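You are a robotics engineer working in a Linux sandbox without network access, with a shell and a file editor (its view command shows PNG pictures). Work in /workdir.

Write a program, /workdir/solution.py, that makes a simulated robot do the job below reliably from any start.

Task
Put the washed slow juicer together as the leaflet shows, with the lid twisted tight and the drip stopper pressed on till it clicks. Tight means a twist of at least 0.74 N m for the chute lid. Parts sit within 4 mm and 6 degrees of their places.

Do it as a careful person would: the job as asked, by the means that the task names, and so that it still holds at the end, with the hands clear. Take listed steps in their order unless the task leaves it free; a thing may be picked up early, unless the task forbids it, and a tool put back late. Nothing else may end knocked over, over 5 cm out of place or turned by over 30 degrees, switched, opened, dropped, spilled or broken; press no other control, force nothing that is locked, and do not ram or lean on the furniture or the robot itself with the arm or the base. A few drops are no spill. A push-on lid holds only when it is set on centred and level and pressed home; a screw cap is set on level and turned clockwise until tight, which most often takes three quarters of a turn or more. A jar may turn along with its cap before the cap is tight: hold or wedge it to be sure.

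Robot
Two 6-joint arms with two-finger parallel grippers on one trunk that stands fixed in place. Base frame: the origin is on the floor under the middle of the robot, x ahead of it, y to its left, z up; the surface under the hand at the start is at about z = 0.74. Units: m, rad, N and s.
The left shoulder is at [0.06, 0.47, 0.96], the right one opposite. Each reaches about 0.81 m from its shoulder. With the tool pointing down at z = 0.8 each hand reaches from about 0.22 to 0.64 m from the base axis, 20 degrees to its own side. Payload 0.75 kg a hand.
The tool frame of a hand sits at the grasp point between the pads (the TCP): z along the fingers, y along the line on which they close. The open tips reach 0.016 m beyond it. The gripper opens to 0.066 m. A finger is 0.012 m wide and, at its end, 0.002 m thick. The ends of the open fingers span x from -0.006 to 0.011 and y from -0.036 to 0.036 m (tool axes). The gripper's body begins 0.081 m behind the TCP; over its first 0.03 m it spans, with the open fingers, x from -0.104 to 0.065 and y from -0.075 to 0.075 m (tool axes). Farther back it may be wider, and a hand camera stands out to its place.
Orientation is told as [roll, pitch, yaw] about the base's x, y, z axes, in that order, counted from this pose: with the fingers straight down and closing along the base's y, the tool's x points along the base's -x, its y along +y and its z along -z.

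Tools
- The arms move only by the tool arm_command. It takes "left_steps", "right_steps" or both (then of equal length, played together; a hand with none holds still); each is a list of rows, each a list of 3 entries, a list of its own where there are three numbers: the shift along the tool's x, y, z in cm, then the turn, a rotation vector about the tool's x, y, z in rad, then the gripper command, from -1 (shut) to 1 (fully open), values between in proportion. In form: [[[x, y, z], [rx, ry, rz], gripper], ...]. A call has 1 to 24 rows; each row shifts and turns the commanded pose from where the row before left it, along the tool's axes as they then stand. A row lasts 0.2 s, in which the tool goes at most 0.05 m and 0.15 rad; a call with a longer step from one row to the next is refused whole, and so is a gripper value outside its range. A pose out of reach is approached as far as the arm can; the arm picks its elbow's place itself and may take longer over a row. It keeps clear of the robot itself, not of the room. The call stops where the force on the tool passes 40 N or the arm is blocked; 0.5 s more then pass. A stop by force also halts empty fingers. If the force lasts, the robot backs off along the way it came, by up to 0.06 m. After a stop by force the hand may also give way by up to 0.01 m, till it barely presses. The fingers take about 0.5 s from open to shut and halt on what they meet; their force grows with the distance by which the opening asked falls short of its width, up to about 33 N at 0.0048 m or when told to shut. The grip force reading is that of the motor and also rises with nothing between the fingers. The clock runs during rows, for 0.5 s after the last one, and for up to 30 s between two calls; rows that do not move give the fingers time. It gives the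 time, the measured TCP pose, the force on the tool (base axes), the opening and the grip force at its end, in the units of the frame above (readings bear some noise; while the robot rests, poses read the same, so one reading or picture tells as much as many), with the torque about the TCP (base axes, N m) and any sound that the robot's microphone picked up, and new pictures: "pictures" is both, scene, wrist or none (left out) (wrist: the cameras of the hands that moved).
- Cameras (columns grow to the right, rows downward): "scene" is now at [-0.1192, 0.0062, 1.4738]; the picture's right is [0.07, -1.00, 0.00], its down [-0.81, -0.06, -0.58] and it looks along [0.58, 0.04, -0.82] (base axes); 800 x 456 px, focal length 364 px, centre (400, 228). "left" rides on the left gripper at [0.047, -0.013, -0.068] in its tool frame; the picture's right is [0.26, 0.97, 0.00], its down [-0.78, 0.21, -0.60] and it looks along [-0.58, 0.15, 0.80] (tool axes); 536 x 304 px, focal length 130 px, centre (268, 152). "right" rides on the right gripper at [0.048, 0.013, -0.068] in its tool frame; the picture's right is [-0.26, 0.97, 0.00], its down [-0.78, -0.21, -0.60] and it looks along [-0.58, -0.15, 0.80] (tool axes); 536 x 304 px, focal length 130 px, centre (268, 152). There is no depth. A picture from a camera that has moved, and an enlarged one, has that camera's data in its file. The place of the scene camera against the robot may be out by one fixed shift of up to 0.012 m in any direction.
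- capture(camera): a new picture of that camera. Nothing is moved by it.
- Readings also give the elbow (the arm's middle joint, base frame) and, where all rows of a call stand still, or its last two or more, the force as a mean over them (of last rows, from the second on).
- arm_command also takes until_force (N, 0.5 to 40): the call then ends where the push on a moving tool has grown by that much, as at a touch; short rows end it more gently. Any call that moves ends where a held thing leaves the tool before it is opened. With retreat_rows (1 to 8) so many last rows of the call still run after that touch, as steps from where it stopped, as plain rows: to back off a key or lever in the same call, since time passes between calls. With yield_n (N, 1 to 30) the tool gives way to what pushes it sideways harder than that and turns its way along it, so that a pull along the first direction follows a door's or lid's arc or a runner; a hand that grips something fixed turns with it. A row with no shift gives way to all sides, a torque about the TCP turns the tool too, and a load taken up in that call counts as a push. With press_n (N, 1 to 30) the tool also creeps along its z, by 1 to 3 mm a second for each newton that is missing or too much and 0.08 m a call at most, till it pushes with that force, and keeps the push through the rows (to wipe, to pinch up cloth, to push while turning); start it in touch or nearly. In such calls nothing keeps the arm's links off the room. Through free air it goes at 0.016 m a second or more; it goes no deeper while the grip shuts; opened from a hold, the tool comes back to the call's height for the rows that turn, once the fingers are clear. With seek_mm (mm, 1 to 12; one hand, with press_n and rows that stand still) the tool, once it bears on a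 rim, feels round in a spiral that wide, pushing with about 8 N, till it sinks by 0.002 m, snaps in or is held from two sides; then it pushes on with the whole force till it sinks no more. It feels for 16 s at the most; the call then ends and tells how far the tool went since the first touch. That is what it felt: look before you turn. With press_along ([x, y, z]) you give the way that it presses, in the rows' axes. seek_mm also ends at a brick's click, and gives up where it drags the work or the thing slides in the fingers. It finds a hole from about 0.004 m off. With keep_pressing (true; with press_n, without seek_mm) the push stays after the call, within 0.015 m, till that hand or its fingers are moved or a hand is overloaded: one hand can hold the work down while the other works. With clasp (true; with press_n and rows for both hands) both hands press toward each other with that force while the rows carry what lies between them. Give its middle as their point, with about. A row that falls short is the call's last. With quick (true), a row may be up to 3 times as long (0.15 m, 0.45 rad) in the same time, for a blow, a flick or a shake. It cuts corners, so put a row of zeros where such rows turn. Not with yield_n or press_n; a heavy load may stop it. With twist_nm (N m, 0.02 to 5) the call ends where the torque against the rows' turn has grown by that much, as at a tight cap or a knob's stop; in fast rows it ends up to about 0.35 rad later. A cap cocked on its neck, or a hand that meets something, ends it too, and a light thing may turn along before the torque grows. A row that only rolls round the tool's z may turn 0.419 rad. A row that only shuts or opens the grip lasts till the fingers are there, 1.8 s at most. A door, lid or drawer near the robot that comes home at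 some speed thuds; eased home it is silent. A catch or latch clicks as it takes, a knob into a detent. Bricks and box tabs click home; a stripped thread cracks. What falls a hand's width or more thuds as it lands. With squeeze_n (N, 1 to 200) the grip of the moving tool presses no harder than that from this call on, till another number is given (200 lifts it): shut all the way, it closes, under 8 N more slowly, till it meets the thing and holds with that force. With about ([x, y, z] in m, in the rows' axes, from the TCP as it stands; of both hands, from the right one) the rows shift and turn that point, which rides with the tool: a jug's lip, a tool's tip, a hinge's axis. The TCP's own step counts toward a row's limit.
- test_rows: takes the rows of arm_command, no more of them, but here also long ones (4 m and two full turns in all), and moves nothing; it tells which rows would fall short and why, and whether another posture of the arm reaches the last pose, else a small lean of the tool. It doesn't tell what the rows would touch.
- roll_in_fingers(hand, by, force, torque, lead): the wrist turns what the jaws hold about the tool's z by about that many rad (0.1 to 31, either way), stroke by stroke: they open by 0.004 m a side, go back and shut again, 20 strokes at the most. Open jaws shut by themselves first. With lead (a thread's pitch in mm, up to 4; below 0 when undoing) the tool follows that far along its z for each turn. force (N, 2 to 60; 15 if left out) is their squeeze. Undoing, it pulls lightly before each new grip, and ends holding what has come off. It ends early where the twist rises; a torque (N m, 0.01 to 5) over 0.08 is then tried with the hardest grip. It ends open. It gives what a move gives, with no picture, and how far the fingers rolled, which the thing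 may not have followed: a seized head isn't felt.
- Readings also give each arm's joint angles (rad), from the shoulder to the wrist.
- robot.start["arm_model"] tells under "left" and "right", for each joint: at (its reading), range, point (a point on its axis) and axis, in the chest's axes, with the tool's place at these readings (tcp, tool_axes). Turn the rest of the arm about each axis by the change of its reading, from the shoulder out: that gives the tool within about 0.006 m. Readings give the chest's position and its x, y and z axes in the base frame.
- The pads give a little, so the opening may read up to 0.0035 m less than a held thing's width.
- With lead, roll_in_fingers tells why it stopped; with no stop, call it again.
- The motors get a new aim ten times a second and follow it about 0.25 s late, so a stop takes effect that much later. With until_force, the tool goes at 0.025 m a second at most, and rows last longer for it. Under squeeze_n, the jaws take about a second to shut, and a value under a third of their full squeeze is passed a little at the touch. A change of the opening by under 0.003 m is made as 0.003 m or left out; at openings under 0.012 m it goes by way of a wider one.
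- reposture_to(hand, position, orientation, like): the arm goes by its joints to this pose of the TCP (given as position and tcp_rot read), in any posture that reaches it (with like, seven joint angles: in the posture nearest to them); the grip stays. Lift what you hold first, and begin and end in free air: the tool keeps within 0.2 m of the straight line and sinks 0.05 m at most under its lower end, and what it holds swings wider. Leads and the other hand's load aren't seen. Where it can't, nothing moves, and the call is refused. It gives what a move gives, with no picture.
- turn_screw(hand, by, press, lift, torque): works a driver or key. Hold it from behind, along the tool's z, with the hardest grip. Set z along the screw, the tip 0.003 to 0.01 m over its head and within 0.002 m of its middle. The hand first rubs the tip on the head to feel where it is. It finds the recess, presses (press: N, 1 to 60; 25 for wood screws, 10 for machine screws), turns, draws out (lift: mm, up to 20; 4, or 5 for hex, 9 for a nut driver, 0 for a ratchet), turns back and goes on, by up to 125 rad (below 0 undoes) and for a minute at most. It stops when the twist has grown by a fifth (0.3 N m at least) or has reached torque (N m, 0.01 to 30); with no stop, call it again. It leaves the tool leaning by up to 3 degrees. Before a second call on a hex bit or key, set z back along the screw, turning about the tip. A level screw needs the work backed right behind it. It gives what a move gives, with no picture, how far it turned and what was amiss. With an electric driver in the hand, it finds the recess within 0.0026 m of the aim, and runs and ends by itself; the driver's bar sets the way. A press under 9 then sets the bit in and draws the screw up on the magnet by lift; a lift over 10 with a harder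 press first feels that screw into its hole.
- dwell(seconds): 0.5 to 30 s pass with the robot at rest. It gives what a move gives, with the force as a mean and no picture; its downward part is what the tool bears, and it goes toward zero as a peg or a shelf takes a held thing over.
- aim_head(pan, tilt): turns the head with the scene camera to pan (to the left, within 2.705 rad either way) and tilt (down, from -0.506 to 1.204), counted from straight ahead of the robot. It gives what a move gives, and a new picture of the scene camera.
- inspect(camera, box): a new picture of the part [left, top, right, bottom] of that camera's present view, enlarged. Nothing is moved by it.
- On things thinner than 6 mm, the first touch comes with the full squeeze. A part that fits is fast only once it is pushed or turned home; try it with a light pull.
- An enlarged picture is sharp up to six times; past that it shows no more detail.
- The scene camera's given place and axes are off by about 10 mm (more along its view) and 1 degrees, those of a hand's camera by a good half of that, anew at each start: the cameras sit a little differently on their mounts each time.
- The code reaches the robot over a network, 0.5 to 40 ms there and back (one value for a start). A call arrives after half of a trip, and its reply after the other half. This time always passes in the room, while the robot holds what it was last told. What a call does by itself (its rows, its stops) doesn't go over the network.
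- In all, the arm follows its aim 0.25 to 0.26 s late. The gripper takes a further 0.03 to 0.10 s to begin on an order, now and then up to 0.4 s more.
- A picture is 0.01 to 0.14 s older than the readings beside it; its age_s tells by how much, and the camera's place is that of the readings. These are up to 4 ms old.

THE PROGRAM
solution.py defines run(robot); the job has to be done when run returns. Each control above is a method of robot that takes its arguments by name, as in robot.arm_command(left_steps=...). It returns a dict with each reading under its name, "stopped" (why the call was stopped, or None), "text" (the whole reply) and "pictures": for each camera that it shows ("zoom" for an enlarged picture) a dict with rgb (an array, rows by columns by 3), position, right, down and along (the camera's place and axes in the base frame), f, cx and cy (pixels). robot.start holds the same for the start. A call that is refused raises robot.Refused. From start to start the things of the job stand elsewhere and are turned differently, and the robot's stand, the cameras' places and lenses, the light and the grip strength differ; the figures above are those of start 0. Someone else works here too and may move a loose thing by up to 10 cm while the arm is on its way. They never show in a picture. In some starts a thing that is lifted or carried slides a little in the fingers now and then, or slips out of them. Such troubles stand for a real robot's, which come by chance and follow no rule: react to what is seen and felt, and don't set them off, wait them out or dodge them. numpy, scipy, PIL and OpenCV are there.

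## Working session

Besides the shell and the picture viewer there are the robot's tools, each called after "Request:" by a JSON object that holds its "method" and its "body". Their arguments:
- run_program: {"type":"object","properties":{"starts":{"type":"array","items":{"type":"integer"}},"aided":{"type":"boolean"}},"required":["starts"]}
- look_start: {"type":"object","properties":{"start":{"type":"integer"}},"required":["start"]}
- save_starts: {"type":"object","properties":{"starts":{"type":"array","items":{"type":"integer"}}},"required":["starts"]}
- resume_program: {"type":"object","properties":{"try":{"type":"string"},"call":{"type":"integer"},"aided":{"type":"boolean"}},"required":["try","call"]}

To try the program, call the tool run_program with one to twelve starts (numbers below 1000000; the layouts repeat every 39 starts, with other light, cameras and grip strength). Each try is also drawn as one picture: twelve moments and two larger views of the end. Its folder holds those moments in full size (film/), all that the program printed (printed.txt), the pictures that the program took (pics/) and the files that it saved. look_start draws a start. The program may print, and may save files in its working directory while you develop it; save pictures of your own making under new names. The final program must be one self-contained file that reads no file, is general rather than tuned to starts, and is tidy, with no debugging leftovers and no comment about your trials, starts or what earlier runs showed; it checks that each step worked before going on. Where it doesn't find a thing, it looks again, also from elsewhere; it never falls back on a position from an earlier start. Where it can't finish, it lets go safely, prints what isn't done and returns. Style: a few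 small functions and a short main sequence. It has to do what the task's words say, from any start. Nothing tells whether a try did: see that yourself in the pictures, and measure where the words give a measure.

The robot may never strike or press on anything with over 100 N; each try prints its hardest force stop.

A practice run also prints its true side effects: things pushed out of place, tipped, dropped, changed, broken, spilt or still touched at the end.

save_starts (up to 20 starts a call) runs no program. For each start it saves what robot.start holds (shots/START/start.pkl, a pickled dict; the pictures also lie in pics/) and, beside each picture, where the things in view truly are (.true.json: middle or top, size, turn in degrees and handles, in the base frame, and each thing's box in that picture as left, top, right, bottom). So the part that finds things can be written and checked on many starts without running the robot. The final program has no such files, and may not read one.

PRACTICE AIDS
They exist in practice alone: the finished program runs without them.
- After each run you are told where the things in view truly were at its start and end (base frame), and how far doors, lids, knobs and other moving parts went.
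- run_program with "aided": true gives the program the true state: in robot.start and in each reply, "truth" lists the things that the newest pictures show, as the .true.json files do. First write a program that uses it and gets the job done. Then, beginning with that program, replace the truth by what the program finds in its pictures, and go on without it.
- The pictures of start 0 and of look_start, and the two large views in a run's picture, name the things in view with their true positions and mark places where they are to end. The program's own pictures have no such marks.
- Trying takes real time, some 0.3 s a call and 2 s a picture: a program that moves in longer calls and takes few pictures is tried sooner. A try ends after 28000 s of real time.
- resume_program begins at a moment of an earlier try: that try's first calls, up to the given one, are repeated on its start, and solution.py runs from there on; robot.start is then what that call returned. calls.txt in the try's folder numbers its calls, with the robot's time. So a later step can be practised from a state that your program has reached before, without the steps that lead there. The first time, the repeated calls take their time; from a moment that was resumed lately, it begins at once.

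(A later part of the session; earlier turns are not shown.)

```bash
cd /workdir; cat src/_head.py src/a_geom.py src/b_shape.py src/c_vision.py
```

```text
"""Put the slow juicer together in the order of its leaflet.

Every part is known by its shape. Shapes are fitted to the edges in the pictures of the head camera and of
the hand cameras, which tells where the parts are, where the hands truly are, and how a part sits in the
fingers. Grasps are leant outward, since the juicer stands beyond the reach of a hand that points down.
"""
import collections
import contextlib
import functools
import itertools
import math

import cv2
import numpy as np
from scipy.linalg import block_diag
from scipy.spatial import ConvexHull, cKDTree
from scipy.spatial.transform import Rotation

cv2.setNumThreads(1)
RANDOM = np.random.default_rng(0)
# ---------------------------------------------------------------- geometry

MM = 1e-3
DEG = np.pi / 180
X, Y, Z = range(3)
UP = np.array([0.0, 0.0, 1.0])
TABLE = 0.74


def turn(vector):
    return cv2.Rodrigues(np.asarray(vector, float))[0]


def turn_vector(R):
    return Rotation.from_matrix(R).as_rotvec()


def spin(axis, angle):
    """Poses turned about x, y or z by one angle or by many."""
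    T = np.tile(np.eye(4), np.shape(angle) + (1, 1))
    i, j = (axis + 1) % 3, (axis + 2) % 3
    T[..., i, i] = T[..., j, j] = np.cos(angle)
    T[..., j, i], T[..., i, j] = np.sin(angle), -np.sin(angle)
    return T


def pose(p=(0, 0, 0), R=np.eye(3)):
    T = np.eye(4)
    T[:3, :3], T[:3, 3] = R, p
    return T


def inv(T):
    return pose(-T[:3, :3].T @ T[:3, 3], T[:3, :3].T)


def apply(T, points):
    return np.asarray(points) @ T[:3, :3].T + T[:3, 3]


def twist(d):
    return pose(d[:3], turn(d[3:]))


def untwist(T):
    return np.r_[T[:3, 3], turn_vector(T[:3, :3])]


def shifted(T, by):
    return pose(by) @ T


def unit(v):
    return v / (np.linalg.norm(v, axis=-1, keepdims=True) + 1e-12)


def wrap(a):
    return (a + np.pi) % (2 * np.pi) - np.pi


def yaw_of(T):
    return math.atan2(T[1, 0] - T[0, 1], T[0, 0] + T[1, 1])


def lean_of(T):
    return math.acos(np.clip(T[2, 2], -1, 1))


def between(A, B, share):
    return pose(A[:3, 3] + share * (B - A)[:3, 3], A[:3, :3] @ turn(share * untwist(inv(A) @ B)[3:]))


def spread(mm, degrees):
    """The covariance of a pose, from its spreads along and about the three axes."""
    return np.diag(np.r_[np.ones(3) * mm * MM, np.ones(3) * degrees * DEG] ** 2 + 1e-14)


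class Frame:
    """A pose relative to a parent frame; it may carry a shape."""

    def __init__(self, local=np.eye(4), parent=None, shape=(), name=""):
        self.local, self.parent, self.shape, self.name = local.copy(), parent, shape, name

    @property
    def T(self):
        return self.parent.T @ self.local if self.parent else self.local

    @property
    def p(self):
        return self.T[:3, 3]

    def chain(self):
        return [self] + (self.parent.chain() if self.parent else [])

    def attach(self, parent):
        self.local, self.parent = (inv(parent.T) @ self.T if parent else self.T), parent
# ---------------------------------------------------------------- shapes

class Lathe:
    """A turned surface. Profile in mm as r, z; a third entry marks a corner that shows only in outline."""

    def __init__(self, profile, at=(0, 0), shown=True, clear=False):
        self.rz = np.array([v[:2] for v in profile], float) * MM
        self.sharp = [len(v) == 2 for v in profile]
        self.at, self.shown, self.clear = np.r_[at, 0] * MM, shown, clear

    @functools.cache
    def surface(self, spacing):
        stops = [np.linspace(a, b, 1 + int(np.linalg.norm(b - a) / spacing), endpoint=False)
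                 for a, b in zip(self.rz, self.rz[1:])]
        return np.concatenate([ring(r, z, spacing) for r, z in np.concatenate(stops + [self.rz[-1:]])]) + self.at

    def edges(self, eye, spacing):
        """Points and tangents of the rims and of the outlines as seen from eye."""
        eye = eye - self.at
        points, tangents = [], []
        if not self.shown:
            return points, tangents
        slopes = np.diff(self.rz, axis=0)
        for k, (r, z) in enumerate(self.rz):
            rim = ring(r, z, spacing)
            if r and not self.sharp[k]:
                outward = (rim[:, :2] @ eye[:2]) / r - r
                facing = [dz * outward > dr * (eye[2] - z) for dr, dz in slopes[max(k - 1, 0):k + 1]]
                rim = rim[facing[0] != facing[-1]]
            if r:
                points.append(rim), tangents.append(unit(np.cross(UP, rim)))
        for (r0, z0), (r1, z1) in zip(self.rz, self.rz[1:]):
            if abs(z1 - z0) < 2 * spacing:
                continue
            cosine = (r0 + (r1 - r0) * (eye[2] - z0) / (z1 - z0)) / (math.hypot(*eye[:2]) + 1e-9)
            if abs(cosine) < 1:
                for a in math.atan2(eye[1], eye[0]) + np.array([1, -1]) * math.acos(cosine):
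                    p, t = line_points(*apply(spin(Z, a), [(r0, 0, z0), (r1, 0, z1)]), spacing)
                    points.append(p), tangents.append(t)
        return [p + self.at for p in points], tangents

    def hides(self, eye, points):
        """Which points lie behind this surface."""
        if self.clear:
            return np.zeros(len(points), bool)
        x = (points - self.at)[:, None]
        d = unit(eye - points)[:, None]
        (r0, z0), (dr, dz) = self.rz[:-1].T, np.diff(self.rz, axis=0).T
        k0, k1 = r0 * dz + dr * (x[..., 2] - z0), dr * d[..., 2]
        a = dz ** 2 * (d[..., :2] ** 2).sum(-1) - k1 ** 2
        b = dz ** 2 * (d * x)[..., :2].sum(-1) - k0 * k1
        square = b * b - a * (dz ** 2 * (x[..., :2] ** 2).sum(-1) - k0 ** 2)
        hidden = np.zeros(len(points), bool)
        for sign in (1, -1):
            t = (-b + sign * np.sqrt(np.maximum(square, 0))) / (a + 1e-30)
            hit = x + t[..., None] * d
            r, z = np.hypot(hit[..., 0], hit[..., 1]) - r0, hit[..., 2] - z0
            s = (r * dr + z * dz) / (dr * dr + dz * dz)
            on = np.hypot(r - s * dr, z - s * dz) < 0.02 * MM
            hidden |= (on & (s >= 0) & (s <= 1) & (t > 0.8 * MM)).any(1)
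        return hidden


class Block:
    """A convex body: its corners in mm, grown all round by a radius. Only its outline counts as an edge."""

    def __init__(self, corners, radius=0, shown=True, clear=False):
        self.corners, self.radius = np.array(corners, float) * MM, radius * MM
        self.shown, self.clear = shown, clear
        hull = ConvexHull(self.corners)
        self.planes, self.faces = hull.equations, self.corners[hull.simplices]
        self.sides = np.unique(self.planes.round(6), axis=0)
        self.middle = (self.corners.min(0) + self.corners.max(0)) / 2
        self.size = np.linalg.norm(self.corners - self.middle, axis=1).max()
        self.seams = np.array([(a, b, *np.delete(hull.simplices[a], k))
                               for a, row in enumerate(hull.neighbors) for k, b in enumerate(row) if a < b])

    @functools.cache
    def surface(self, spacing):
        points = []
        for (a, b, c), plane in zip(self.faces, self.planes):
            n = 1 + int(max(np.linalg.norm([b - a, c - b, a - c], axis=1)) / spacing)
            i, j = np.tril_indices(n + 1)
            points.append(a + np.outer(i / n, b - a) + np.outer(j / n, c - b) + self.radius * plane[:3])
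        points = np.concatenate(points)
        return points[np.unique(np.rint(points / spacing), axis=0, return_index=True)[1]]

    def distance(self, points):
        return (self.sides[:, :3] @ points.T + self.sides[:, 3:]).max(0) - self.radius

    def edges(self, eye, spacing):
        facing = self.planes @ np.r_[eye, 1] > 0
        points, tangents = [], []
        for a, b, i, j in self.seams if self.shown else ():
            if facing[a] != facing[b] and np.linalg.norm(self.corners[i] - self.corners[j]) > spacing:
                p, t = line_points(self.corners[i], self.corners[j], spacing)
                out = unit(np.cross(t[0], p[0] - eye))
                points.append(p + out * self.radius * np.sign(out @ (p[0] - self.corners.mean(0))))
                tangents.append(t)
        return points, tangents

    def hides(self, eye, points):
        if self.clear:
            return np.zeros(len(points), bool)
        out = points @ self.planes[:, :3].T + self.planes[:, 3] + 0.3 * MM - 0.7 * self.radius
        rate = (eye - points) @ self.planes[:, :3].T + 1e-12
        t = -out / rate
        return np.where(rate < 0, t, 0).max(1).clip(0) < np.where(rate > 0, t, 1).min(1).clip(None, 1)


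class Squashed:
    """A piece stretched along x, y and z by these factors."""

    def __init__(self, piece, factors):
        self.piece, self.factors, self.surface = piece, np.array(factors), piece.surface

    def edges(self, eye, spacing):
        points, tangents = self.piece.edges(eye / self.factors, spacing)
        return [p * self.factors for p in points], [unit(t * self.factors) for t in tangents]

    def hides(self, eye, points):
        return self.piece.hides(eye / self.factors, points / self.factors)


def ring(r, z, spacing):
    a = np.linspace(0, 2 * np.pi, max(12, int(2 * np.pi * r / spacing)), endpoint=False)
    return np.c_[r * np.cos(a), r * np.sin(a), np.full(len(a), z)]


def line_points(a, b, spacing):
    n = max(2, int(np.linalg.norm(b - a) / spacing))
    return a + np.outer((np.arange(n) + 0.5) / n, b - a), np.tile(unit(b - a), (n, 1))


def box(x, y, z):
    return [(a, b, c) for a in x for b in y for c in z]


def spoke(angle, corners):
    """Corners given along x, turned to point at this many degrees."""
    return apply(spin(Z, angle * DEG), corners)


def mirrored(corners):
    return [(s * x, y, z) for x, y, z in corners for s in (1, -1)]
# ---------------------------------------------------------------- fitting shapes to pictures

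BINS = 12  # edge directions told apart
TRUST = 0.5  # weight of one edge point, since neighbours err together


class View:
    """A picture, the frame of its camera, and for each pixel and direction the nearest edge."""

    def __init__(self, picture, camera, blockers=(), columns=(0, None)):
        self.rgb, self.f = picture["rgb"][:, slice(*columns)].copy(), picture["f"]
        self.centre = np.array([picture["cx"] - columns[0], picture["cy"]]) - 0.5
        self.size = np.array(self.rgb.shape[1::-1])
        self.camera, self.blockers = camera, list(blockers)
        self.find_edges()

    def find_edges(self):
        image = cv2.GaussianBlur(self.rgb.astype(np.float32), (0, 0), 0.9)
        gx, gy = (cv2.Scharr(image, -1, k, 1 - k, scale=1 / 32) for k in (1, 0))
        xx, yy, xy = (gx * gx).sum(2), (gy * gy).sum(2), (gx * gy).sum(2)
        strength = np.sqrt(np.hypot(xx - yy, 2 * xy) / 3)
        angle = np.arctan2(2 * xy, xx - yy) / 2
        v, u = np.indices(strength.shape, np.float32)
        c, s = np.cos(angle), np.sin(angle)
        ahead, behind = (cv2.remap(strength, u + k * c, v + k * s, cv2.INTER_LINEAR) for k in (1, -1))
        aside = np.minimum(*(cv2.remap(strength, u + k * c, v + k * s, cv2.INTER_LINEAR) for k in (3, -3)))
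        gain = 11 / np.sqrt(image.mean(2) + 12)
        crisp = gain * (strength - aside) / max(1.0, 1.8 * np.percentile((gain * strength)[::3, ::3], 40))
        edge = (strength >= ahead) & (strength > behind) & (crisp > 1)
        edge[:2], edge[-2:], edge[:, :2], edge[:, -2:] = False, False, False, False
        offset = (ahead - behind) / (2 * (2 * strength - ahead - behind) + 1e-6)
        self.nearest, self.first = np.zeros((BINS,) + edge.shape, np.uint16), np.zeros(BINS, int)
        found, count = [np.array([[-1e4, -1e4, 0]], np.float32)], 0
        for k in range(BINS):
            mine = edge & (np.abs(wrap(2 * (angle - k * np.pi / BINS))) < 2 * 16 * DEG)
            if mine.any():
                self.nearest[k], self.first[k] = cv2.distanceTransformWithLabels(
                    (~mine).astype(np.uint8), cv2.DIST_L2, 5, labelType=cv2.DIST_LABEL_PIXEL)[1], count
                found.append(np.c_[u[mine] + offset[mine] * c[mine], v[mine] + offset[mine] * s[mine],
                                   np.clip(crisp[mine] / 2.5, 0, 1)])
                count += mine.sum()
        self.found = np.concatenate(found).astype(np.float32)

    def project(self, points):
        x = apply(inv(self.camera.T), points)
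        return self.f * x[..., :2] / np.maximum(x[..., 2:], 1e-3) + self.centre

    def inside(self, uv, margin=3):
        return ((uv > margin) & (uv < self.size - 1 - margin)).all(-1)

    def misses(self, uv, normal):
        """For model points: the way to the nearest like edge along the normal, its distance and strength."""
        k = np.rint(np.arctan2(normal[..., 1], normal[..., 0]) * BINS / np.pi).astype(int) % BINS
        pixel = np.clip(np.rint(uv), 0, self.size - 1).astype(int)
        hit = self.found[self.first[k] + self.nearest[k, pixel[..., 1], pixel[..., 0]]]
        du, dv = hit[..., 0] - uv[..., 0], hit[..., 1] - uv[..., 1]
        across = du * normal[..., 0] + dv * normal[..., 1]
        along = np.maximum(np.abs(dv * normal[..., 0] - du * normal[..., 1]) - 1.5, 0)
        return across, np.hypot(across, along), hit[..., 2]

    def outline(self, body, others=(), step=5.0, alone=False):
        """The visible edge points of a body in the world, with their tangents."""
        T, eye = body.T, self.camera.p
        spacing = step * max(np.linalg.norm(eye - T[:3, 3]), 0.08) / self.f
        pieces = [piece.edges(apply(inv(T), eye), spacing) for piece in body.shape]
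        points, tangents = (np.concatenate([np.zeros((0, 3))] + [p for piece in pieces for p in piece[k]])
                            for k in (0, 1))
        points, tangents = apply(T, points), tangents @ T[:3, :3].T
        keep = self.inside(self.project(points)) & ((points - eye) @ self.camera.T[:3, 2] > 0.02)
        points, tangents = points[keep], tangents[keep]
        for other in [body] if alone else dict.fromkeys([body, *others, *self.blockers]):
            back = inv(other.T)
            for piece in other.shape:
                keep = ~piece.hides(apply(back, eye), apply(back, points))
                points, tangents = points[keep], tangents[keep]
        return points, tangents

    def normals(self, points, tangents):
        t = unit(self.project(points + 1e-4 * tangents) - self.project(points))
        return np.stack([t[..., 1], -t[..., 0]], -1)


class Contour:
    """The edge points of some bodies in one view, and how they move with the free frames."""

    def __init__(self, view, bodies, free):
        uv, normal, motion, self.owner = [], [], [], []
        camera = view.camera.T
        for body in bodies:
            points, tangents = view.outline(body, bodies)
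            x = apply(inv(camera), points)
            lens = np.zeros((len(x), 2, 3))
            lens[:, 0, 0] = lens[:, 1, 1] = 1
            lens[:, :, 2] = -x[:, :2] / x[:, 2:]
            lens = lens @ camera[:3, :3].T * (view.f / x[:, 2])[:, None, None]
            columns = []
            for frame in free:
                sign = (frame in body.chain()) - (frame in view.camera.chain())
                axes = sign * frame.T[:3, :3]
                swing = np.cross(axes.T[None], (points - frame.p)[:, None]).transpose(0, 2, 1)
                columns += [lens @ axes, lens @ swing]
            uv.append(view.project(points)), normal.append(view.normals(points, tangents))
            motion.append(np.concatenate(columns, 2))
            self.owner += [body] * len(points)
        self.view, self.uv, self.normal, self.motion = view, *map(np.concatenate, (uv, normal, motion))

    def misses(self, changes, every=1):
        motion = self.motion[::every]
        moved = (changes @ motion.reshape(-1, motion.shape[2]).T).reshape(len(changes), -1, 2)
        return self.view.misses(self.uv[::every] + moved, self.normal[::every])


def agreement(distance, strength, scale):
    return strength / (1 + (distance / scale) ** 2) ** 2


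def descend(contours, changes, prior, offset, scales):
    """Robust Gauss-Newton steps from many starting points at once. Returns the best end and its information."""
    rows = np.concatenate([np.einsum("ni,nik->nk", c.normal, c.motion) for c in contours])
    for scale in scales:
        across, distance, strength = (np.concatenate(v, 1) for v in zip(*(c.misses(changes) for c in contours)))
        weight = agreement(distance, strength, scale)
        weighted = rows.T[None] * (TRUST * weight / scale ** 2)[:, None]
        information = weighted @ rows + prior
        pull = (weighted @ across[..., None])[..., 0] - (changes + offset) @ prior
        changes = changes + np.linalg.solve(information, pull[..., None])[..., 0]
    score = weight.sum(1) - 1.5 * (((changes + offset) @ prior) * (changes + offset)).sum(1)
    return changes[score.argmax()], information[score.argmax()]


def fit(sights, free, search=True):
    """Move the free frames (frame: covariance along its axes) until the bodies match the pictures.
    sights lists (view, bodies). Returns the share of each body's edges that was found, and the covariance left."""
    covariance = block_diag(*free.values())
    prior = np.linalg.inv(covariance)
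    before = {frame: frame.local for frame in free}
    for scales in ([8, 6, 4, 4, 3, 2, 2, 1.5], [3, 2, 2, 1.5, 1.5], [1.5, 1.2, 1.2])[0 if search else 1:]:
        contours = [c for c in (Contour(view, bodies, free) for view, bodies in sights if bodies) if len(c.uv)]
        count = sum(len(c.uv) for c in contours)
        if count < 12:
            return collections.defaultdict(float), covariance
        offset = np.concatenate([untwist(inv(before[frame]) @ frame.local) for frame in free])
        changes = np.zeros((1, len(prior)))
        if scales[0] > 3:
            tries = RANDOM.normal(size=(3000, len(prior))) @ np.linalg.cholesky(covariance).T
            tries *= RANDOM.uniform(0.3, 1.4, (len(tries), 1))
            score = np.concatenate([sum(agreement(*c.misses(some, 1 + count // 250)[1:], 8).sum(1) for c in contours)
                                    for some in np.split(tries, 10)])
            changes = np.r_[changes, tries[np.argsort(-score)[:30]]]
        best, information = descend(contours, changes, prior, offset, scales)
        for frame, change in zip(free, best.reshape(-1, 6)):
            frame.local = frame.local @ twist(change)
    found = collections.defaultdict(list)
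    for c in contours:
        for body, near in zip(c.owner, c.misses(best[None])[1][0] < 1.3):
            found[body].append(near)
    shares = {body: sum(near) / max(len(near), 20) for body, near in found.items()}
    return collections.defaultdict(float, shares), np.linalg.inv(information)


def camera_pose(picture):
    u, _, v = np.linalg.svd(np.c_[picture["right"], picture["down"], picture["along"]])
    return pose(picture["position"], u @ v)
```

```bash
cd /workdir; cat src/d_parts.py src/e_arm.py
```

```text
# ---------------------------------------------------------------- the juicer and the robot, in mm

JUICE, PULP = np.array([-70, -87.2]), np.array([70, -87.2])  # seats of the cups on the base
PEG = spoke(-129, (95, 0, 0))[:2]  # takes the stopper, on the drum's juice spout

SHAPES = {
    "base": [
        Lathe([(72, 12, 0), (72.2, 50, 0), (63.6, 121.5), (63.1, 127.3), (56.9, 127.3), (54.7, 120.3),
               (6.5, 120.3), (6.5, 155, 0), (4.1, 158), (0, 158)]),
        Block(mirrored([(x, y, z) for z in (2.5, 9.7) for x, y in
                        ((93, -123), (104, -119), (107.3, -107), (107.3, -49.6), (70.5, 54.5), (40, 77))]), 2.5),
        Block(mirrored([(x, y, z) for y in (64.2, 77.3) for x, z in ((6.8, 30), (6.8, 172), (2.9, 182))])),
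        *(Lathe([(34, 12.2), (34, 18.2), (31.4, 18.2), (32.5, 12.2)], at) for at in (JUICE, PULP))],
    "drum": [
        Lathe([(8.4, 0, 0), (54.1, 0), (60.1, 78.3), (56.7, 78.3), (50.6, 4.2), (8.4, 4.2)], clear=True),
        Block(spoke(-129, box((56, 109), (-8.7, 8.7), (10.2, 18.5))), 2.5),
        Block(spoke(-51, box((56, 109), (-12.3, 12.3), (10.2, 20))), 2.5),
        Lathe([(5.6, 21), (5.6, 31, 0), (4.7, 32.7), (0, 32.7)], PEG),
        Block(box((-12, 12), (58, 76), (12, 58)), shown=False, clear=True)],
    "pot": [Lathe([(0, 0), (29, 0), (29, 83.6), (26, 83.6), (26, 4, 0), (0, 4)])],
    "beaker": [Lathe([(0, 0), (29, 0), (29, 84.5), (26, 84.5), (26, 3.8), (0, 3.8)], clear=True)],
    "sieve": [Lathe([(0, 0), (21, 0), (23.4, 3, 0), (23.4, 14, 0), (28.9, 14), (28.9, 26), (25.9, 26), (25.9, 17),
                     (20.9, 17), (20.8, 3.7), (0, 3.7)])],
    "seal": [Lathe([(7.6, 0.2), (8.1, 0, 0), (15, 0), (15, 8.9, 0), (14, 10, 0), (7.6, 10), (7.6, 0.2, 0)])],
    "stopper": [Lathe([(0, 0), (11, 0), (10.85, 16.1, 0), (9.8, 17.7, 0), (9, 18, 0), (0, 18)])],
    "cage": [Lathe([(50, 54), (54, 54), (54, 66), (50, 66), (50, 54, 0)]),
             Lathe([(45.3, 0), (49, 0), (49, 6), (45.3, 6), (45.3, 0, 0)]),
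             Lathe([(47.2, 6, 0), (52, 54, 0)], clear=True, shown=False)],
    "basket": [Lathe([(19.8, 0), (43, 0), (44.2, 9.3), (47.9, 55.6), (48.8, 67.4), (45.4, 67.4), (44.6, 55.6),
                      (41, 9.3), (40.3, 3.5), (19.8, 3.5), (19.8, 0, 0)])],
    "auger": [Lathe([(0, 52), (29.7, 52), (8.9, 52), (8.9, 73.8), (6.9, 76), (0, 76)]),
              Lathe([(0, 0), (30, 0), (36, 10), (28, 49), (0, 49)], clear=True, shown=False)],
    "lid": [Lathe([(22.2, 12, 0), (61.5, 12, 0), (61.5, 0, 0), (64.8, 0), (64.8, 14.8), (25.4, 16), (25.5, 75),
                   (22.2, 75), (22.2, 12, 0)])],
    "hopper": [Lathe([(17.1, 0), (20, 0, 0), (21, 14, 0), (28, 14, 0), (52, 34), (52, 46), (48.8, 46), (48.8, 35.5),
                      (28, 16, 0), (17.1, 15), (17.1, 0, 0)])],
    "pusher": [Lathe([(0, 0), (14.8, 0), (14.8, 50, 0), (24, 50), (24, 54), (12.9, 54), (14.9, 87.8), (12, 92),
                      (0, 92)])],
}

COLOURS = {  # in the order of the search, large parts first
    "base": (200, 180, 152), "lid": (55, 50, 47), "basket": (82, 70, 53), "hopper": (210, 192, 163),
    "drum": (100, 93, 87), "cage": (123, 108, 98), "pot": (56, 42, 33), "auger": (103, 73, 54), "pusher": (63, 57, 54),
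    "sieve": (175, 110, 66), "beaker": (162, 138, 115), "seal": (190, 80, 58), "stopper": (98, 148, 82)}

FINGER_TIP = [(x, y, 16) for x in (-1, 8.9) for y in (0, 1.7)] + [(x, y, -30) for x in (-17.5, 18) for y in (4.5, 22)]
FINGER_ROOT = [(x, y, z) for x, z, ys in ((-17, -29, (5, 21)), (17.5, -29, (5, 21)), (32, -45, (7, 29)),
                                          (33, -56, (7, 32)), (27, -82, (7, 34)), (-27, -82, (7, 34)),
                                          (-28, -60, (7, 32))) for y in ys]


def finger_shape(side):
    return [Block(np.array(FINGER_TIP) * [1, side, 1]), Block(np.array(FINGER_ROOT) * [1, side, 1], shown=False)]


def hand_shape(side):
    """Rail, wrist and the housing on the back of the hand, then the small camera."""
    return [Block(box(*spans), shown=False) for spans in (
        ((-32, 32), (-75, 75), (-110, -81)), ((-27, 27), (-27, 27), (-220, -110)),
        ((-110, -27), (-23, 23), (-145, -95)), ((38, 65), (-27 * side, -2 * side), (-88, -64)))]


LINK_SHAPES = ([Block(box((-35, 35), (-35, 35), (0, 10)) + box((-35, 100), (-45, 45), (260, 340)), shown=False)],
               [Block(box((-40, 40), (-40, 40), (-30, 320)), shown=False)])
TRUNK = [Block(box((-100, 170), (-600, 600), (740, 830)), shown=False),
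         *(Lathe([(115, 830), (115, 860), (80, 870), (80, 1010), (0, 1010)], (60, y), shown=False) for y in (470, -470))]
# ---------------------------------------------------------------- the arms

ELBOW, FOREARM, HAND = np.array([0.05955, 0, 0.3]), 0.3, 0.1998
REACH = 0.597  # of the wrist from the shoulder
LOWEST = np.array([-2.9, -1.7, 0.1, -2.95, 0.25, -2.95])  # joint angles that plans keep within
HIGHEST = np.array([2.9, 1.17, 2.75, 2.95, 2.1, 2.95])
SLACK = np.array([5.2, 11, 7.5, 1.5, 1.5, 3.5]) * 1e-3  # how far friction holds each joint behind its aim
MISREAD = np.r_[np.array([1, 0.8, 1.2, 1.6, 2.2, 2.2]) * DEG, 0.01, 0.01, 0.004]  # joints, then the shoulder's place
WANDER = np.array([0.15, 0.25, 0.3, 0.5, 0.5, 0.5]) * DEG  # the share of it that changes with the posture
STIFFNESS = np.array([170, 210, 205, 30, 82, 18])  # of the joints, in N m a radian
DOWN = np.diag([-1.0, 1, -1, 1])
OPEN = 66 * MM


class Trouble(Exception):
    """A step did not go as planned."""


class Stopped(Trouble):
    """The robot ended a move early."""


class Arm:
    """One arm. Its joints read a little wrong; by how much is learnt from what the cameras see."""

    def __init__(self, robot, name, side):
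        self.robot, self.name, self.side = robot, name, side
        self.shoulder = np.array([0.06, 0.47 * side, 0.96])
        self.error = np.zeros(15)
        self.doubt = np.diag(np.r_[WANDER, MISREAD] ** 2)
        self.upper, self.fore = (Frame(shape=shape) for shape in LINK_SHAPES)
        self.hand = Frame(shape=hand_shape(side))
        self.fingers = [Frame(parent=self.hand, shape=finger_shape(s)) for s in (1, -1)]
        self.bodies = [self.upper, self.fore, self.hand, *self.fingers]
        self.lead, self.opening, self.q, self.held, self.hold = np.zeros(6), OPEN, None, None, None
        self.read(robot.start)
        self.camera = Frame(inv(self.reading) @ camera_pose(robot.start["pictures"][name]), self.hand)

    def links(self, q, error=None):
        """Poses of upper arm, forearm and tool at these joint readings."""
        error = self.error if error is None else error
        q = np.moveaxis(q + error[:6] + error[6:12], -1, 0)
        upper = pose(self.shoulder + error[12:]) @ spin(Z, q[0]) @ spin(Y, q[1])
        fore = upper @ pose(ELBOW) @ spin(Y, q[2])
        return upper, fore, fore @ pose(FOREARM * UP) @ spin(Z, q[3]) @ spin(Y, q[4]) @ spin(Z, q[5]) @ pose(HAND * UP)

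    def wrist(self, T):
        return T[..., :3, 3] - HAND * T[..., :3, 2] - self.shoulder - self.error[12:]

    def joints(self, T, error=None):
        """Joint readings that put the tool at these poses, or as near as it gets."""
        error = self.error if error is None else error
        x, y, z = np.moveaxis(self.wrist(T) + self.error[12:] - error[12:], -1, 0)
        upper, crook = np.linalg.norm(ELBOW), math.atan2(ELBOW[0], ELBOW[2])
        bend = np.arccos(np.clip((x * x + y * y + z * z - upper ** 2 - FOREARM ** 2) / (2 * upper * FOREARM), -1, 1))
        pitch = np.arctan2(np.hypot(x, y), z) - np.arctan2(FOREARM * np.sin(bend), upper + FOREARM * np.cos(bend))
        M = spin(Y, -pitch - bend) @ spin(Z, -np.arctan2(y, x)) @ T
        q = [np.arctan2(y, x), pitch - crook, bend + crook, np.arctan2(M[..., 1, 2], M[..., 0, 2]),
             np.arccos(np.clip(M[..., 2, 2], -1, 1)), np.arctan2(M[..., 2, 1], -M[..., 2, 0])]
        return np.stack(q, -1) - error[:6] - error[6:12]

    def strain(self, T):
        """How awkward these tool poses are; infinite where the arm cannot take them."""
        q, spare = self.joints(T), REACH - np.linalg.norm(self.wrist(T), axis=-1)
        margin = np.minimum(q - LOWEST, HIGHEST - q).min(-1)
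        cost = 3 * np.maximum(1 - spare / 0.02, 0) ** 2 + 3 * np.maximum(1 - margin / 0.25, 0) ** 2
        return np.where((spare > 0) & (margin > 0), cost + 0.15 * (q[..., [3, 5]] ** 2).sum(-1), np.inf)

    def read(self, reply):
        rotation = Rotation.from_euler("xyz", reply[self.name + "_tcp_rot"]).as_matrix()
        self.reading = pose(reply[self.name + "_position"], rotation) @ DOWN
        self.width, self.reply = reply[self.name + "_grip_width"], reply
        q = self.joints(self.reading, np.zeros(15))
        keep = 1 if self.q is None else math.exp(-np.linalg.norm(q - self.q) / 1.5)
        fade = np.r_[np.full(6, keep), np.ones(9)]
        self.q, self.error = q, self.error * fade
        self.doubt = self.doubt * np.outer(fade, fade) + np.diag(np.r_[(1 - keep ** 2) * WANDER ** 2, np.zeros(9)])
        self.pose_bodies()

    def pose_bodies(self):
        self.upper.local, self.fore.local, self.hand.local = self.links(self.q)
        for finger, side in zip(self.fingers, (1, -1)):
            finger.local = pose((0, side * self.width / 2, 0))

    def sensitivity(self):
        """How the tool's pose, in its own axes, depends on each of the errors."""
        back = inv(self.links(self.q)[2])
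        return np.array([untwist(back @ self.links(self.q, self.error + d)[2]) for d in np.eye(15) * 1e-4]).T * 1e4

    def hand_doubt(self):
        H = self.sensitivity()
        return H @ self.doubt @ H.T + spread(0.4, 0.15)

    def learn(self, doubt_left):
        """The hand's frame has been fitted to pictures: take that into the errors."""
        H, before = self.sensitivity(), self.hand_doubt()
        seen = self.hand.local
        gain = self.doubt @ H.T @ np.linalg.inv(before)
        self.error = self.error + gain @ untwist(inv(self.links(self.q)[2]) @ seen)
        self.doubt = self.doubt - gain @ (before - doubt_left) @ gain.T
        self.error[:6] += wrap(self.joints(seen) - self.q)
        self.pose_bodies()

    def command(self, aims, **options):
        """Send the rows that lead from each aim (joint readings) to the next."""
        grip = float(np.clip(2 * self.opening / OPEN - 1, -1, 1))
        poses, rows = self.links(np.array(aims), np.zeros(15))[2], []
        for A, B in zip(poses, poses[1:]):
            count = 1 + int((np.linalg.norm(untwist(inv(A) @ B).reshape(2, 3), axis=1) / [0.049, 0.148]).max())
            for k in range(count):
                step = untwist(inv(between(A, B, k / count)) @ between(A, B, (k + 1) / count)).round(7)
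                rows.append([(100 * step[:3]).tolist(), step[3:].tolist(), grip])
        for first in range(0, len(rows), 24):
            self.read(self.robot.arm_command(**{self.name + "_steps": rows[first:first + 24]}, **options))
            if self.reply["stopped"]:
                self.lead = np.zeros(6)
                raise Stopped(f"the {self.name} arm was stopped: {self.reply['stopped']}")
        self.lead = aims[-1] - self.q

    def relax(self):
        self.command([self.q + self.lead, self.q])

    def set_opening(self, opening, **options):
        self.opening = opening
        self.command([self.q + self.lead] * 3, **options)

    def give(self, q):
        """How far beyond these readings the joints are aimed for each newton that the fingertips push down."""
        tips = (self.links(q[..., None, :] + 1e-4 * np.eye(7, 6))[2] @ [0.004, 0, 0.016, 1])[..., 2]
        return (tips[..., 6:] - tips[..., :6]) * 1e4 / STIFFNESS

    def bear_down(self, q, newtons):
        aim = q + newtons * self.give(q)
        self.command([*np.linspace(self.q + self.lead, aim, 6), aim])

    def follow(self, way, pace=1.0, touching=False, push=0, **options):
        """Move through joint readings, each aim leading its joint by what friction holds it back."""
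        way = np.concatenate([[self.q], *(np.linspace(a, b, 2 + int(np.abs(b - a).max() / 0.03))[1:]
                                          for a, b in zip([self.q, *way], way))])
        poses = self.links(way)[2]
        moves = np.array([untwist(inv(A) @ B) for A, B in zip(poses, poses[1:])]).reshape(-1, 2, 3)
        effort = np.c_[np.linalg.norm(moves, axis=2) / [0.042, 0.13], np.abs(np.diff(way, axis=0)) / 0.2].max(1)
        effort = np.r_[0, np.cumsum(effort / pace + 1e-9)]
        calls = math.ceil(effort[-1] / 21)
        count = math.ceil(effort[-1] / calls + min(effort[-1], 2))
        speed = np.minimum(3, np.minimum(np.arange(count, 0, -1), np.arange(count) + 1))
        for call in range(calls):
            marks = (call + np.r_[0, np.cumsum(speed)] / speed.sum()) * effort[-1] / calls
            stops = np.array([np.interp(marks, effort, joint) for joint in way.T]).T
            leads = SLACK * np.clip(np.diff(stops, axis=0) / 2e-4, -1, 1)
            self.command([self.q + self.lead, *(stops[1:] + leads + push * self.give(stops[1:]))], **options)
            if not touching:
                expected = np.where(np.abs(leads[-1]) == SLACK, leads[-1], self.lead.clip(-SLACK, SLACK))
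                self.lead += (expected - self.lead) * min(0.3 + 0.05 * effort[-1] * pace, 0.8)

    def weights(self):
        """What counts in a miss of the tool: the foot of a held part, and sideways more than up or down."""
        foot = self.held.local[:3, 3] if self.held else np.zeros(3)
        shift = np.diag([1, 1, 0.6]) @ self.hand.T[:3, :3] @ np.c_[np.eye(3), np.cross(np.eye(3), foot).T]
        return np.r_[shift, 0.04 * np.eye(6)[3:]]

    def miss(self, target):
        return np.linalg.norm(self.weights() @ untwist(inv(self.hand.T) @ target))

    def trim(self, target, within, tries=4, **options):
        """Correct a small miss. The big joints move in jerks, so they are used only where it pays."""
        for _ in range(tries):
            if self.miss(target) < within:
                break
            J, d = self.weights() @ self.sensitivity()[:, :6], self.weights() @ untwist(inv(self.hand.T) @ target)
            choices = []
            for big in itertools.product((0, 1), repeat=3):
                step = np.linalg.lstsq(J * [*big, 1, 1, 1], d, rcond=None)[0]
                choices.append((np.sum((J @ step - d) ** 2) + sum(big) * 0.8 * MM ** 2, step))
            self.follow([self.q + min(choices, key=lambda choice: choice[0])[1]], 0.5, **options)
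        return self.miss(target) < within

    def glide(self, *targets, pace=0.5, **options):
        """Move the tool in straight lines through poses."""
        way = self.joints(np.array([between(A, B, share) for A, B in zip((self.hand.T, *targets), targets)
                                    for share in np.linspace(0, 1, 5)[1:]]))
        if np.abs(np.diff([self.q, *way], axis=0)).max() > 0.6:
            raise Trouble(f"the {self.name} arm has no straight way there")
        self.follow(way, pace, **options)
```

```bash
cd /workdir; cat src/f_plan.py src/g_find.py
```

```text
# ---------------------------------------------------------------- planning grasps and ways

# A grip closes on a width at a height of the part, this far (depth) beyond the TCP and this far (low) towards the
# fingers' lower edge. With a radius it pinches the wall. Soft parts are only just held.
Grip = collections.namedtuple("Grip", "height width depth leans radius slope cost low soft", defaults=[0] * 5)
Hold = collections.namedtuple("Hold", "grip pose away cost")
Plan = collections.namedtuple("Plan", "cost arm hold take put drop")
LOW, HIGH, ANY = range(10, 56, 6), range(30, 76, 5), range(10, 89, 6)
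CUP = [Grip(64, 58, 3, ANY), Grip(76, 3, 8, range(5, 36, 6), 27.5, cost=5)]
GRIPS = {
    "pot": CUP,
    "beaker": CUP,
    "sieve": [Grip(19, 58, 7, LOW)],
    "drum": [Grip(67, 3.4, 5, LOW, 57.5, 4.4)],
    "seal": [Grip(7, 30, 13, range(6, 50, 2), low=3, soft=True)],
    "stopper": [Grip(12, 22, 10.5, ANY, soft=True)],
    "cage": [Grip(61.5, 4, 11, LOW, 52)],
    "basket": [Grip(62.5, 3.4, 11, LOW, 46.7, 4.4)],
    "auger": [Grip(67, 17.8, 8, range(15, 81, 5))],
    "lid": [Grip(55, 51, 2, HIGH)],
    "hopper": [Grip(41.5, 3.2, 11, HIGH, 50.4)],
    "pusher": [Grip(80, 29, 6, range(30, 91, 5))],
}
FINGERTIPS = [Grip(0, 0, 16, LOW, low=4.5)]
CHUTE_FOOT = [Grip(16 + 5.9 * math.sin(a * DEG) + 11 * math.cos(a * DEG), 51, 5, [a]) for a in range(15, 61, 5)]

# The steps of the leaflet. A part's place is on another part, at a seat. On the way down the hand halts to look and
# correct: so high, so far back, to within so much. Where the fingers don't fit beside it, a part may slide the last bit.
Place = collections.namedtuple("Place", "on seat halts slide spare", defaults=(0, 2.5))
PLACES = {
    "pot": Place("base", (*PULP, 12.2), [(24, 0, 5), (10, 0, 1.8)]),
    "beaker": Place("base", (*JUICE, 12.2), [(24, 0, 5), (10, 0, 1.8)]),
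    "sieve": Place("beaker", (0, 0, 70.5), [(32, 0, 5), (18, 0, 2)]),
    "drum": Place("base", (0, 0, 121.3), [(75, 0, 3), (45, 0, 2), (12, 0, 1.5)]),
    "seal": Place("base", (0, 0, 125.5), [(88, 25, 6), (56, 6, 4), (36, 0, 0.8)], 55, 1.2),
    "stopper": Place("drum", (*PEG, 25), [(28, 0, 4), (11.5, 0, 1)]),
    "cage": Place("drum", (0, 0, 4.2), [(88, 0, 4), (45, 0, 2)], 28),
    "basket": Place("drum", (0, 0, 4.2), [(88, 0, 3), (45, 0, 1.8)], 28),
    "auger": Place("base", (0, 0, 134.5), [(78, 0, 4), (29, 0, 1.3)], 20),
    "lid": Place("drum", (0, 0, 67), [(36, 0, 5), (17, 0, 1.3)]),
    "hopper": Place("lid", (0, 0, 62), [(32, 0, 5), (18, 0, 1.3)]),
    "pusher": Place("hopper", (0, 0, -35), [(92, 22, 6), (56, 0, 1.8)], 20),
}
ON_TABLE = Place(None, None, [(30, 0, 15)])
PAD = 3  # the middle of the pads, in mm along the tool's x
STANDOFF = 60 * MM
ROOMY = 25 * MM
ROUND = spin(Z, np.arange(0, 360, 12) * DEG)


class Room:
    """What stands in an arm's way, as a cloud of points. Farther out than edge, nothing is known."""

    def __init__(self, arm, bodies, edge):
        self.arm, self.edge = arm, edge
        self.points = np.concatenate([apply(body.T, piece.surface((3 if body.name in SHAPES else 15) * MM))
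                                      for body in bodies for piece in body.shape])
        self.tree = cKDTree(self.points)

    def gap_of(self, block, T, floor=TABLE):
        near = self.points[self.tree.query_ball_point(apply(T, block.middle), block.size + ROOMY)]
        corners = apply(T, block.corners)
        return min(block.distance(apply(inv(T), near)).min(initial=ROOMY),
                   corners[:, 2].min() - floor, self.edge - corners[:, 0].max())

    def gap(self, T, opening, load=None):
        """The least room round the hand at a tool pose; what is far from the tips counts as larger."""
        arm = self.arm
        gaps = [self.gap_of(block, T) - 5 * MM for block in arm.hand.shape]
        gaps.append(self.gap_of(arm.fore.shape[0], arm.links(arm.joints(T))[1]) - 5 * MM)
        for finger, side in zip(arm.fingers, (1, -1)):
            at = T @ pose((0, side * opening / 2, 0))
            gaps += [self.gap_of(finger.shape[0], at, floor=0), self.gap_of(finger.shape[1], at) - MM]
        if load:
            gaps.append(self.gap_of(hull_of(load.name), T @ load.local))
        return min(gaps)


@functools.cache
def hull_of(name):
    points = np.concatenate([piece.surface(3 * MM) for piece in SHAPES[name]])
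    directions = np.concatenate([ring(1, z, 1) for z in (-3, -0.2, 0.2, 3)])
    return Block(points[np.unique((points @ directions.T).argmax(0))] / MM)


def wide(grip):
    """The opening on the way to a part."""
    return min(OPEN, (grip.width + 20) * MM)


def loose(grip):
    """The opening that lets a part go."""
    return min(OPEN, (grip.width + (3 if grip.soft else 8)) * MM)


def backed_off(T, hold, by=STANDOFF):
    return T @ pose(by * hold.away)


def holds(grips, headings=(0,)):
    """The tool poses that these grips allow, in the part's own frame."""
    for grip in grips:
        for heading, side, lean, flip in itertools.product(headings, (1, -1) if grip.radius else (0,), grip.leans, (0, 1)):
            T = (spin(Z, heading * DEG) @ pose((0, side * grip.radius * MM, grip.height * MM))
                 @ spin(X, -side * grip.slope * DEG) @ spin(Y, -lean * DEG) @ DOWN @ spin(Z, flip * np.pi)
                 @ pose((-(PAD + grip.low * (1 - 2 * flip)) * MM, 0, -grip.depth * MM)))
            yield Hold(grip, T, T[2, :3] if grip.radius else -UP, grip.cost + flip / 2 + lean / (15 if grip.radius else 30))


def crowding(gap):
    return 6 * max(1 - gap / 0.015, 0) ** 2 if gap > 2 * MM else np.inf


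def taking(room, hold, T):
    return crowding(min(room.gap(backed_off(T, hold, by), wide(hold.grip)) for by in (0, 0.02, STANDOFF))), 0


def halted(T, height, back=0, *_):
    """The tool's pose at a halt: so many mm above its end, and so many back towards the wrist."""
    return T + np.pad((height * UP - back * unit(T[..., :3, 2] * [1, 1, 0]))[..., None] * MM,
                      [(0, 0)] * (T.ndim - 2) + [(0, 1), (3, 0)])


def putting(room, hold, T, place):
    """The cost of setting a part down with the tool at T, and the height in mm from which it must slide home."""
    drop, opening = 0, loose(hold.grip)
    while (gap := room.gap(halted(T, drop), opening)) < place.spare * MM:
        drop += max(1, place.spare - gap / MM)
        if drop > place.slide:
            return np.inf, 0
    gaps = [gap, room.gap(backed_off(halted(T, drop), hold, 0.02), opening)]
    gaps += [room.gap(halted(T, *halt), opening) for halt in place.halts if halt[0] > drop]
    return crowding(min(gaps) + 8 * MM * (place.slide > 0 and min(gaps) > MM)) + drop / 3, drop


def cheapest(poses, strains, judge, most=np.inf):
    best = (np.inf, None, 0)
    for k in np.argsort(strains):
        if strains[k] >= min(best[0] - 0.3, strains.min() + most):
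            break
        cost, drop = judge(poses[k])
        if strains[k] + cost < best[0]:
            best = (strains[k] + cost, poses[k], drop)
    return best


def plan_move(rooms, name, here, there, place):
    """The best way to take a part from here to there in one grasp, or None."""
    turns, headings = (ROUND[:1], range(0, 360, 12)) if name == "drum" else (ROUND, [0])
    options = []
    for room, hold in itertools.product(rooms, holds(GRIPS[name], headings)):
        takes, puts, strain = here @ turns @ hold.pose, there @ turns @ hold.pose, room.arm.strain
        at_put = strain(np.array([backed_off(puts, hold), *(halted(puts, *halt) for halt in place.halts)])).max(0)
        at_take = strain(np.array([takes, halted(takes, 40), backed_off(takes, hold)])).max(0)
        options.append((hold.cost + at_take.min() + at_put.min(), room, hold, takes, at_take, puts, at_put))
    best = Plan(np.inf, *[None] * 5)
    for bound, room, hold, takes, at_take, puts, at_put in sorted(options, key=lambda option: option[0]):
        if bound >= best.cost - 0.3:
            break
        put_cost, put, drop = cheapest(puts, at_put, lambda T: putting(room, hold, T, place), best.cost - bound)
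        if hold.cost + put_cost + at_take.min() < best.cost:
            take_cost, take, _ = cheapest(takes, at_take, lambda T: taking(room, hold, T))
            if hold.cost + put_cost + take_cost < best.cost:
                best = Plan(hold.cost + put_cost + take_cost, room.arm, hold, take, put, drop)
    return best if best.arm else None


def plan_touch(rooms, grips, point, sweep=(0,)):
    """The best arm and hold to work at a point, with the tool's poses while it turns there through a sweep."""
    best = Plan(np.inf, *[None] * 5)
    for room, hold in itertools.product(rooms, holds(grips)):
        strokes = pose(point) @ ROUND[:, None] @ spin(Z, np.array(sweep)) @ hold.pose
        strains = room.arm.strain(np.array([strokes, backed_off(strokes, hold, 0.04)])).max((0, 2)) + hold.cost
        strains[np.ptp(room.arm.joints(strokes), axis=1).max(1) > 2.5] = np.inf
        if strains.min() < best.cost:
            opening = wide(hold.grip) if hold.grip.width else 0
            cost, stroke, _ = cheapest(strokes, strains, lambda poses: (
                crowding(min(room.gap(T, opening) for T in poses[::2]) + 2 * MM), 0))
            if cost < best.cost:
                best = Plan(cost, room.arm, hold, stroke, None, 0)
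    if not best.arm:
        raise Trouble("neither hand gets there")
    return best


def raised(arm, q, by):
    """The same tool pose higher up, drawn in as far as the reach asks."""
    T = shifted(arm.links(q)[2], by * UP)
    wrist = arm.wrist(T)
    excess = np.linalg.norm(wrist[:2]) - math.sqrt(max(REACH ** 2 - wrist[2] ** 2, 0.01))
    return arm.joints(shifted(T, -max(excess, 0) * unit(wrist * [1, 1, 0]))).clip(LOWEST, HIGHEST) if by else q


def plan_way(room, goal):
    """Joint readings that lead the hand, and what it holds, clear of everything to a goal."""
    arm = room.arm
    ends = arm.links(np.array([arm.q, goal]))[2]
    opening = max(arm.width, 0 if arm.held else arm.opening)
    at_ends = np.array([room.gap(T, opening, arm.held) for T in ends])

    @functools.cache
    def clear(a, b, care):
        for T in RANDOM.permutation(arm.links(np.linspace(a, b, 3 + int(np.abs(np.subtract(a, b)).sum() / 0.1)))[2]):
            away = np.linalg.norm((ends - T)[:, :3, 3], axis=1)
            if room.gap(T, opening, arm.held) < min(0.018 * care, *(at_ends - 1.5 * MM / care + 0.1 * care * away)):
                return False
        return True

    up, down = ([raised(arm, q, by) for by in (0, 0.03, 0.07, 0.12, 0.2, 0.3)] for q in (arm.q, goal))
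    ways = [(up[:a + 1], down[b::-1]) for a, b in sorted(itertools.product(range(6), repeat=2), key=sum)]
    detours = [(a + [(raised(arm, (a[-1] + b[0]) / 2, 0.1) + RANDOM.normal(0, 0.4, 6)).clip(LOWEST, HIGHEST)], b)
               for a, b in ways * 2]
    for care, tries in ((1, ways), (0.5, ways), (0.5, detours), (0.25, ways + detours)):
        for a, b in tries:
            way = [tuple(q) for q in a + b]
            if all(clear(a, b, care) for a, b in zip(way, way[1:])):
                return np.array(way[1:])
    raise Trouble(f"the {arm.name} arm finds no free way")
# ---------------------------------------------------------------- finding parts

SEEN = 0.55  # the share of its edges that shows a part to be there
WORKTOP = np.array([(0.18, -0.68), (0.79, 0.68)])
# How far a part may be from where it is thought to be: in mm along its axes, and in degrees about them.
STANDING, FALLEN = ((3, 3, 0), (0, 0, 3)), ((5, 5, 5), (9, 9, 0))
HELD, SLID = ((0.7,) * 3, (1.5,) * 3), ((5,) * 3, (10,) * 3)
SEATED, HUNG = ((2, 2, 3), (2, 2, 2)), ((5, 5, 14), (22, 22, 5))


def bounds(part):
    return apply(part.T, hull_of(part.name).corners)


def loosely(part, mm, degrees):
    """A covariance for a part's pose. Only the drum and the base have a heading that matters."""
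    heading = degrees[2] if part.name in ("drum", "base") else 0
    return spread(np.array(mm), np.array([*degrees[:2], heading]))


def grid(low, high, step):
    x, y = (np.linspace(a, b, 2 * math.ceil((b - a) / step) + 1)[1::2] for a, b in zip(low, high))
    return np.array(box(x, y, [0]))


def fallen(name):
    """The poses in which a part can lie on the table, other than upright."""
    profile = np.concatenate([piece.rz for piece in SHAPES[name] if isinstance(piece, Lathe) and not piece.at.any()])
    hull = ConvexHull(np.r_[profile, profile * [-1, 1]])
    for ends, (r, z, height) in zip(hull.points[hull.simplices], hull.equations):
        if r > -1e-6 and z > -0.99 and np.linalg.norm(ends[0] - ends[1]) > 0.3 * np.ptp(profile[:, 1]):
            rest = pose(-height * UP) @ spin(Y, math.acos(-z))
            yield from spin(Z, np.arange(0, 360, 15 if z < 0.99 else 360) * DEG) @ rest


def likeness(view, part, within):
    """How well edges and colour bear out that a part is where it is thought to be: 0 to 1."""
    points, tangents = view.outline(part)
    if len(points) < 12:
        return 0
    found = np.sum(view.misses(view.project(points), view.normals(points, tangents))[1] < within)
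    whole = len(view.outline(part, alone=True)[0])
    uv = view.project(np.r_[points, apply(part.T, part.shape[0].surface(4 * MM))])
    u, v = uv[view.inside(uv)].astype(int).T
    tint = np.log((np.median(view.rgb[v, u], 0) + 5) / np.add(COLOURS[part.name], 5))
    return found / (0.6 * len(points) + 0.4 * whole) / (1 + (tint.std() / 0.17) ** 4 + (tint.mean() / 0.7) ** 4)


def has_gone(view, part):
    """Whether the view shows the place of a part, but not the part."""
    points, tangents = view.outline(part)
    return len(points) > 15 and np.mean(view.misses(view.project(points), view.normals(points, tangents))[1] < 2) < 0.45


def candidates(view, shape, area, rests):
    """Slide a shape over an area of the table. Returns the poses where most of its edges are met."""
    distance = np.linalg.norm(view.camera.p - np.r_[area.mean(0), TABLE])
    tile, found = 0.13 * distance, []
    offsets = grid([-tile / 2] * 2, [tile / 2] * 2, 4 * distance / view.f)
    for middle, rest in itertools.product(grid(*area, tile) + TABLE * UP, rests):
        points, tangents = view.outline(Frame(shifted(rest, middle), shape=shape), step=9, alone=True)
        if len(points) > 8:
            every = 1 + len(points) // 90
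            points, tangents = points[::every], tangents[::every]
            misses = view.misses(view.project(points + offsets[:, None]), view.normals(points, tangents))
            score = agreement(*misses[1:], 4).mean(1)
            found.append((score.max(), shifted(rest, middle + offsets[score.argmax()])))
    return [T for _, T in sorted(found, key=lambda entry: -entry[0])]


def clashes(part, others):
    middle = apply(part.T, [hull_of(part.name).middle])
    return any(hull_of(other.name).distance(apply(inv(other.T), middle))[0] < -8 * MM for other in others)


def search(view, name, area, rests, others):
    """The part as it best matches a view in an area of the table, clear of the others; and how well."""
    best = (0, None)
    for T in candidates(view, SHAPES[name][:1] if name in ("base", "drum") else SHAPES[name], area, rests)[:12]:
        part = Frame(T, shape=SHAPES[name], name=name)
        if clashes(part, others):
            continue
        if name in ("base", "drum"):
            turned = [Frame(P, shape=part.shape, name=name) for P in T @ spin(Z, np.arange(0, 360, 10) * DEG)]
            part = max(turned, key=lambda guess: likeness(view, guess, 5))
        fit([(view, [part])], {part: loosely(part, *(STANDING if lean_of(T) < DEG else FALLEN))}, search=False)
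        best = max(best, (likeness(view, part, 2), part), key=lambda entry: entry[0])
        if best[0] > 0.88:
            break
    return best
```

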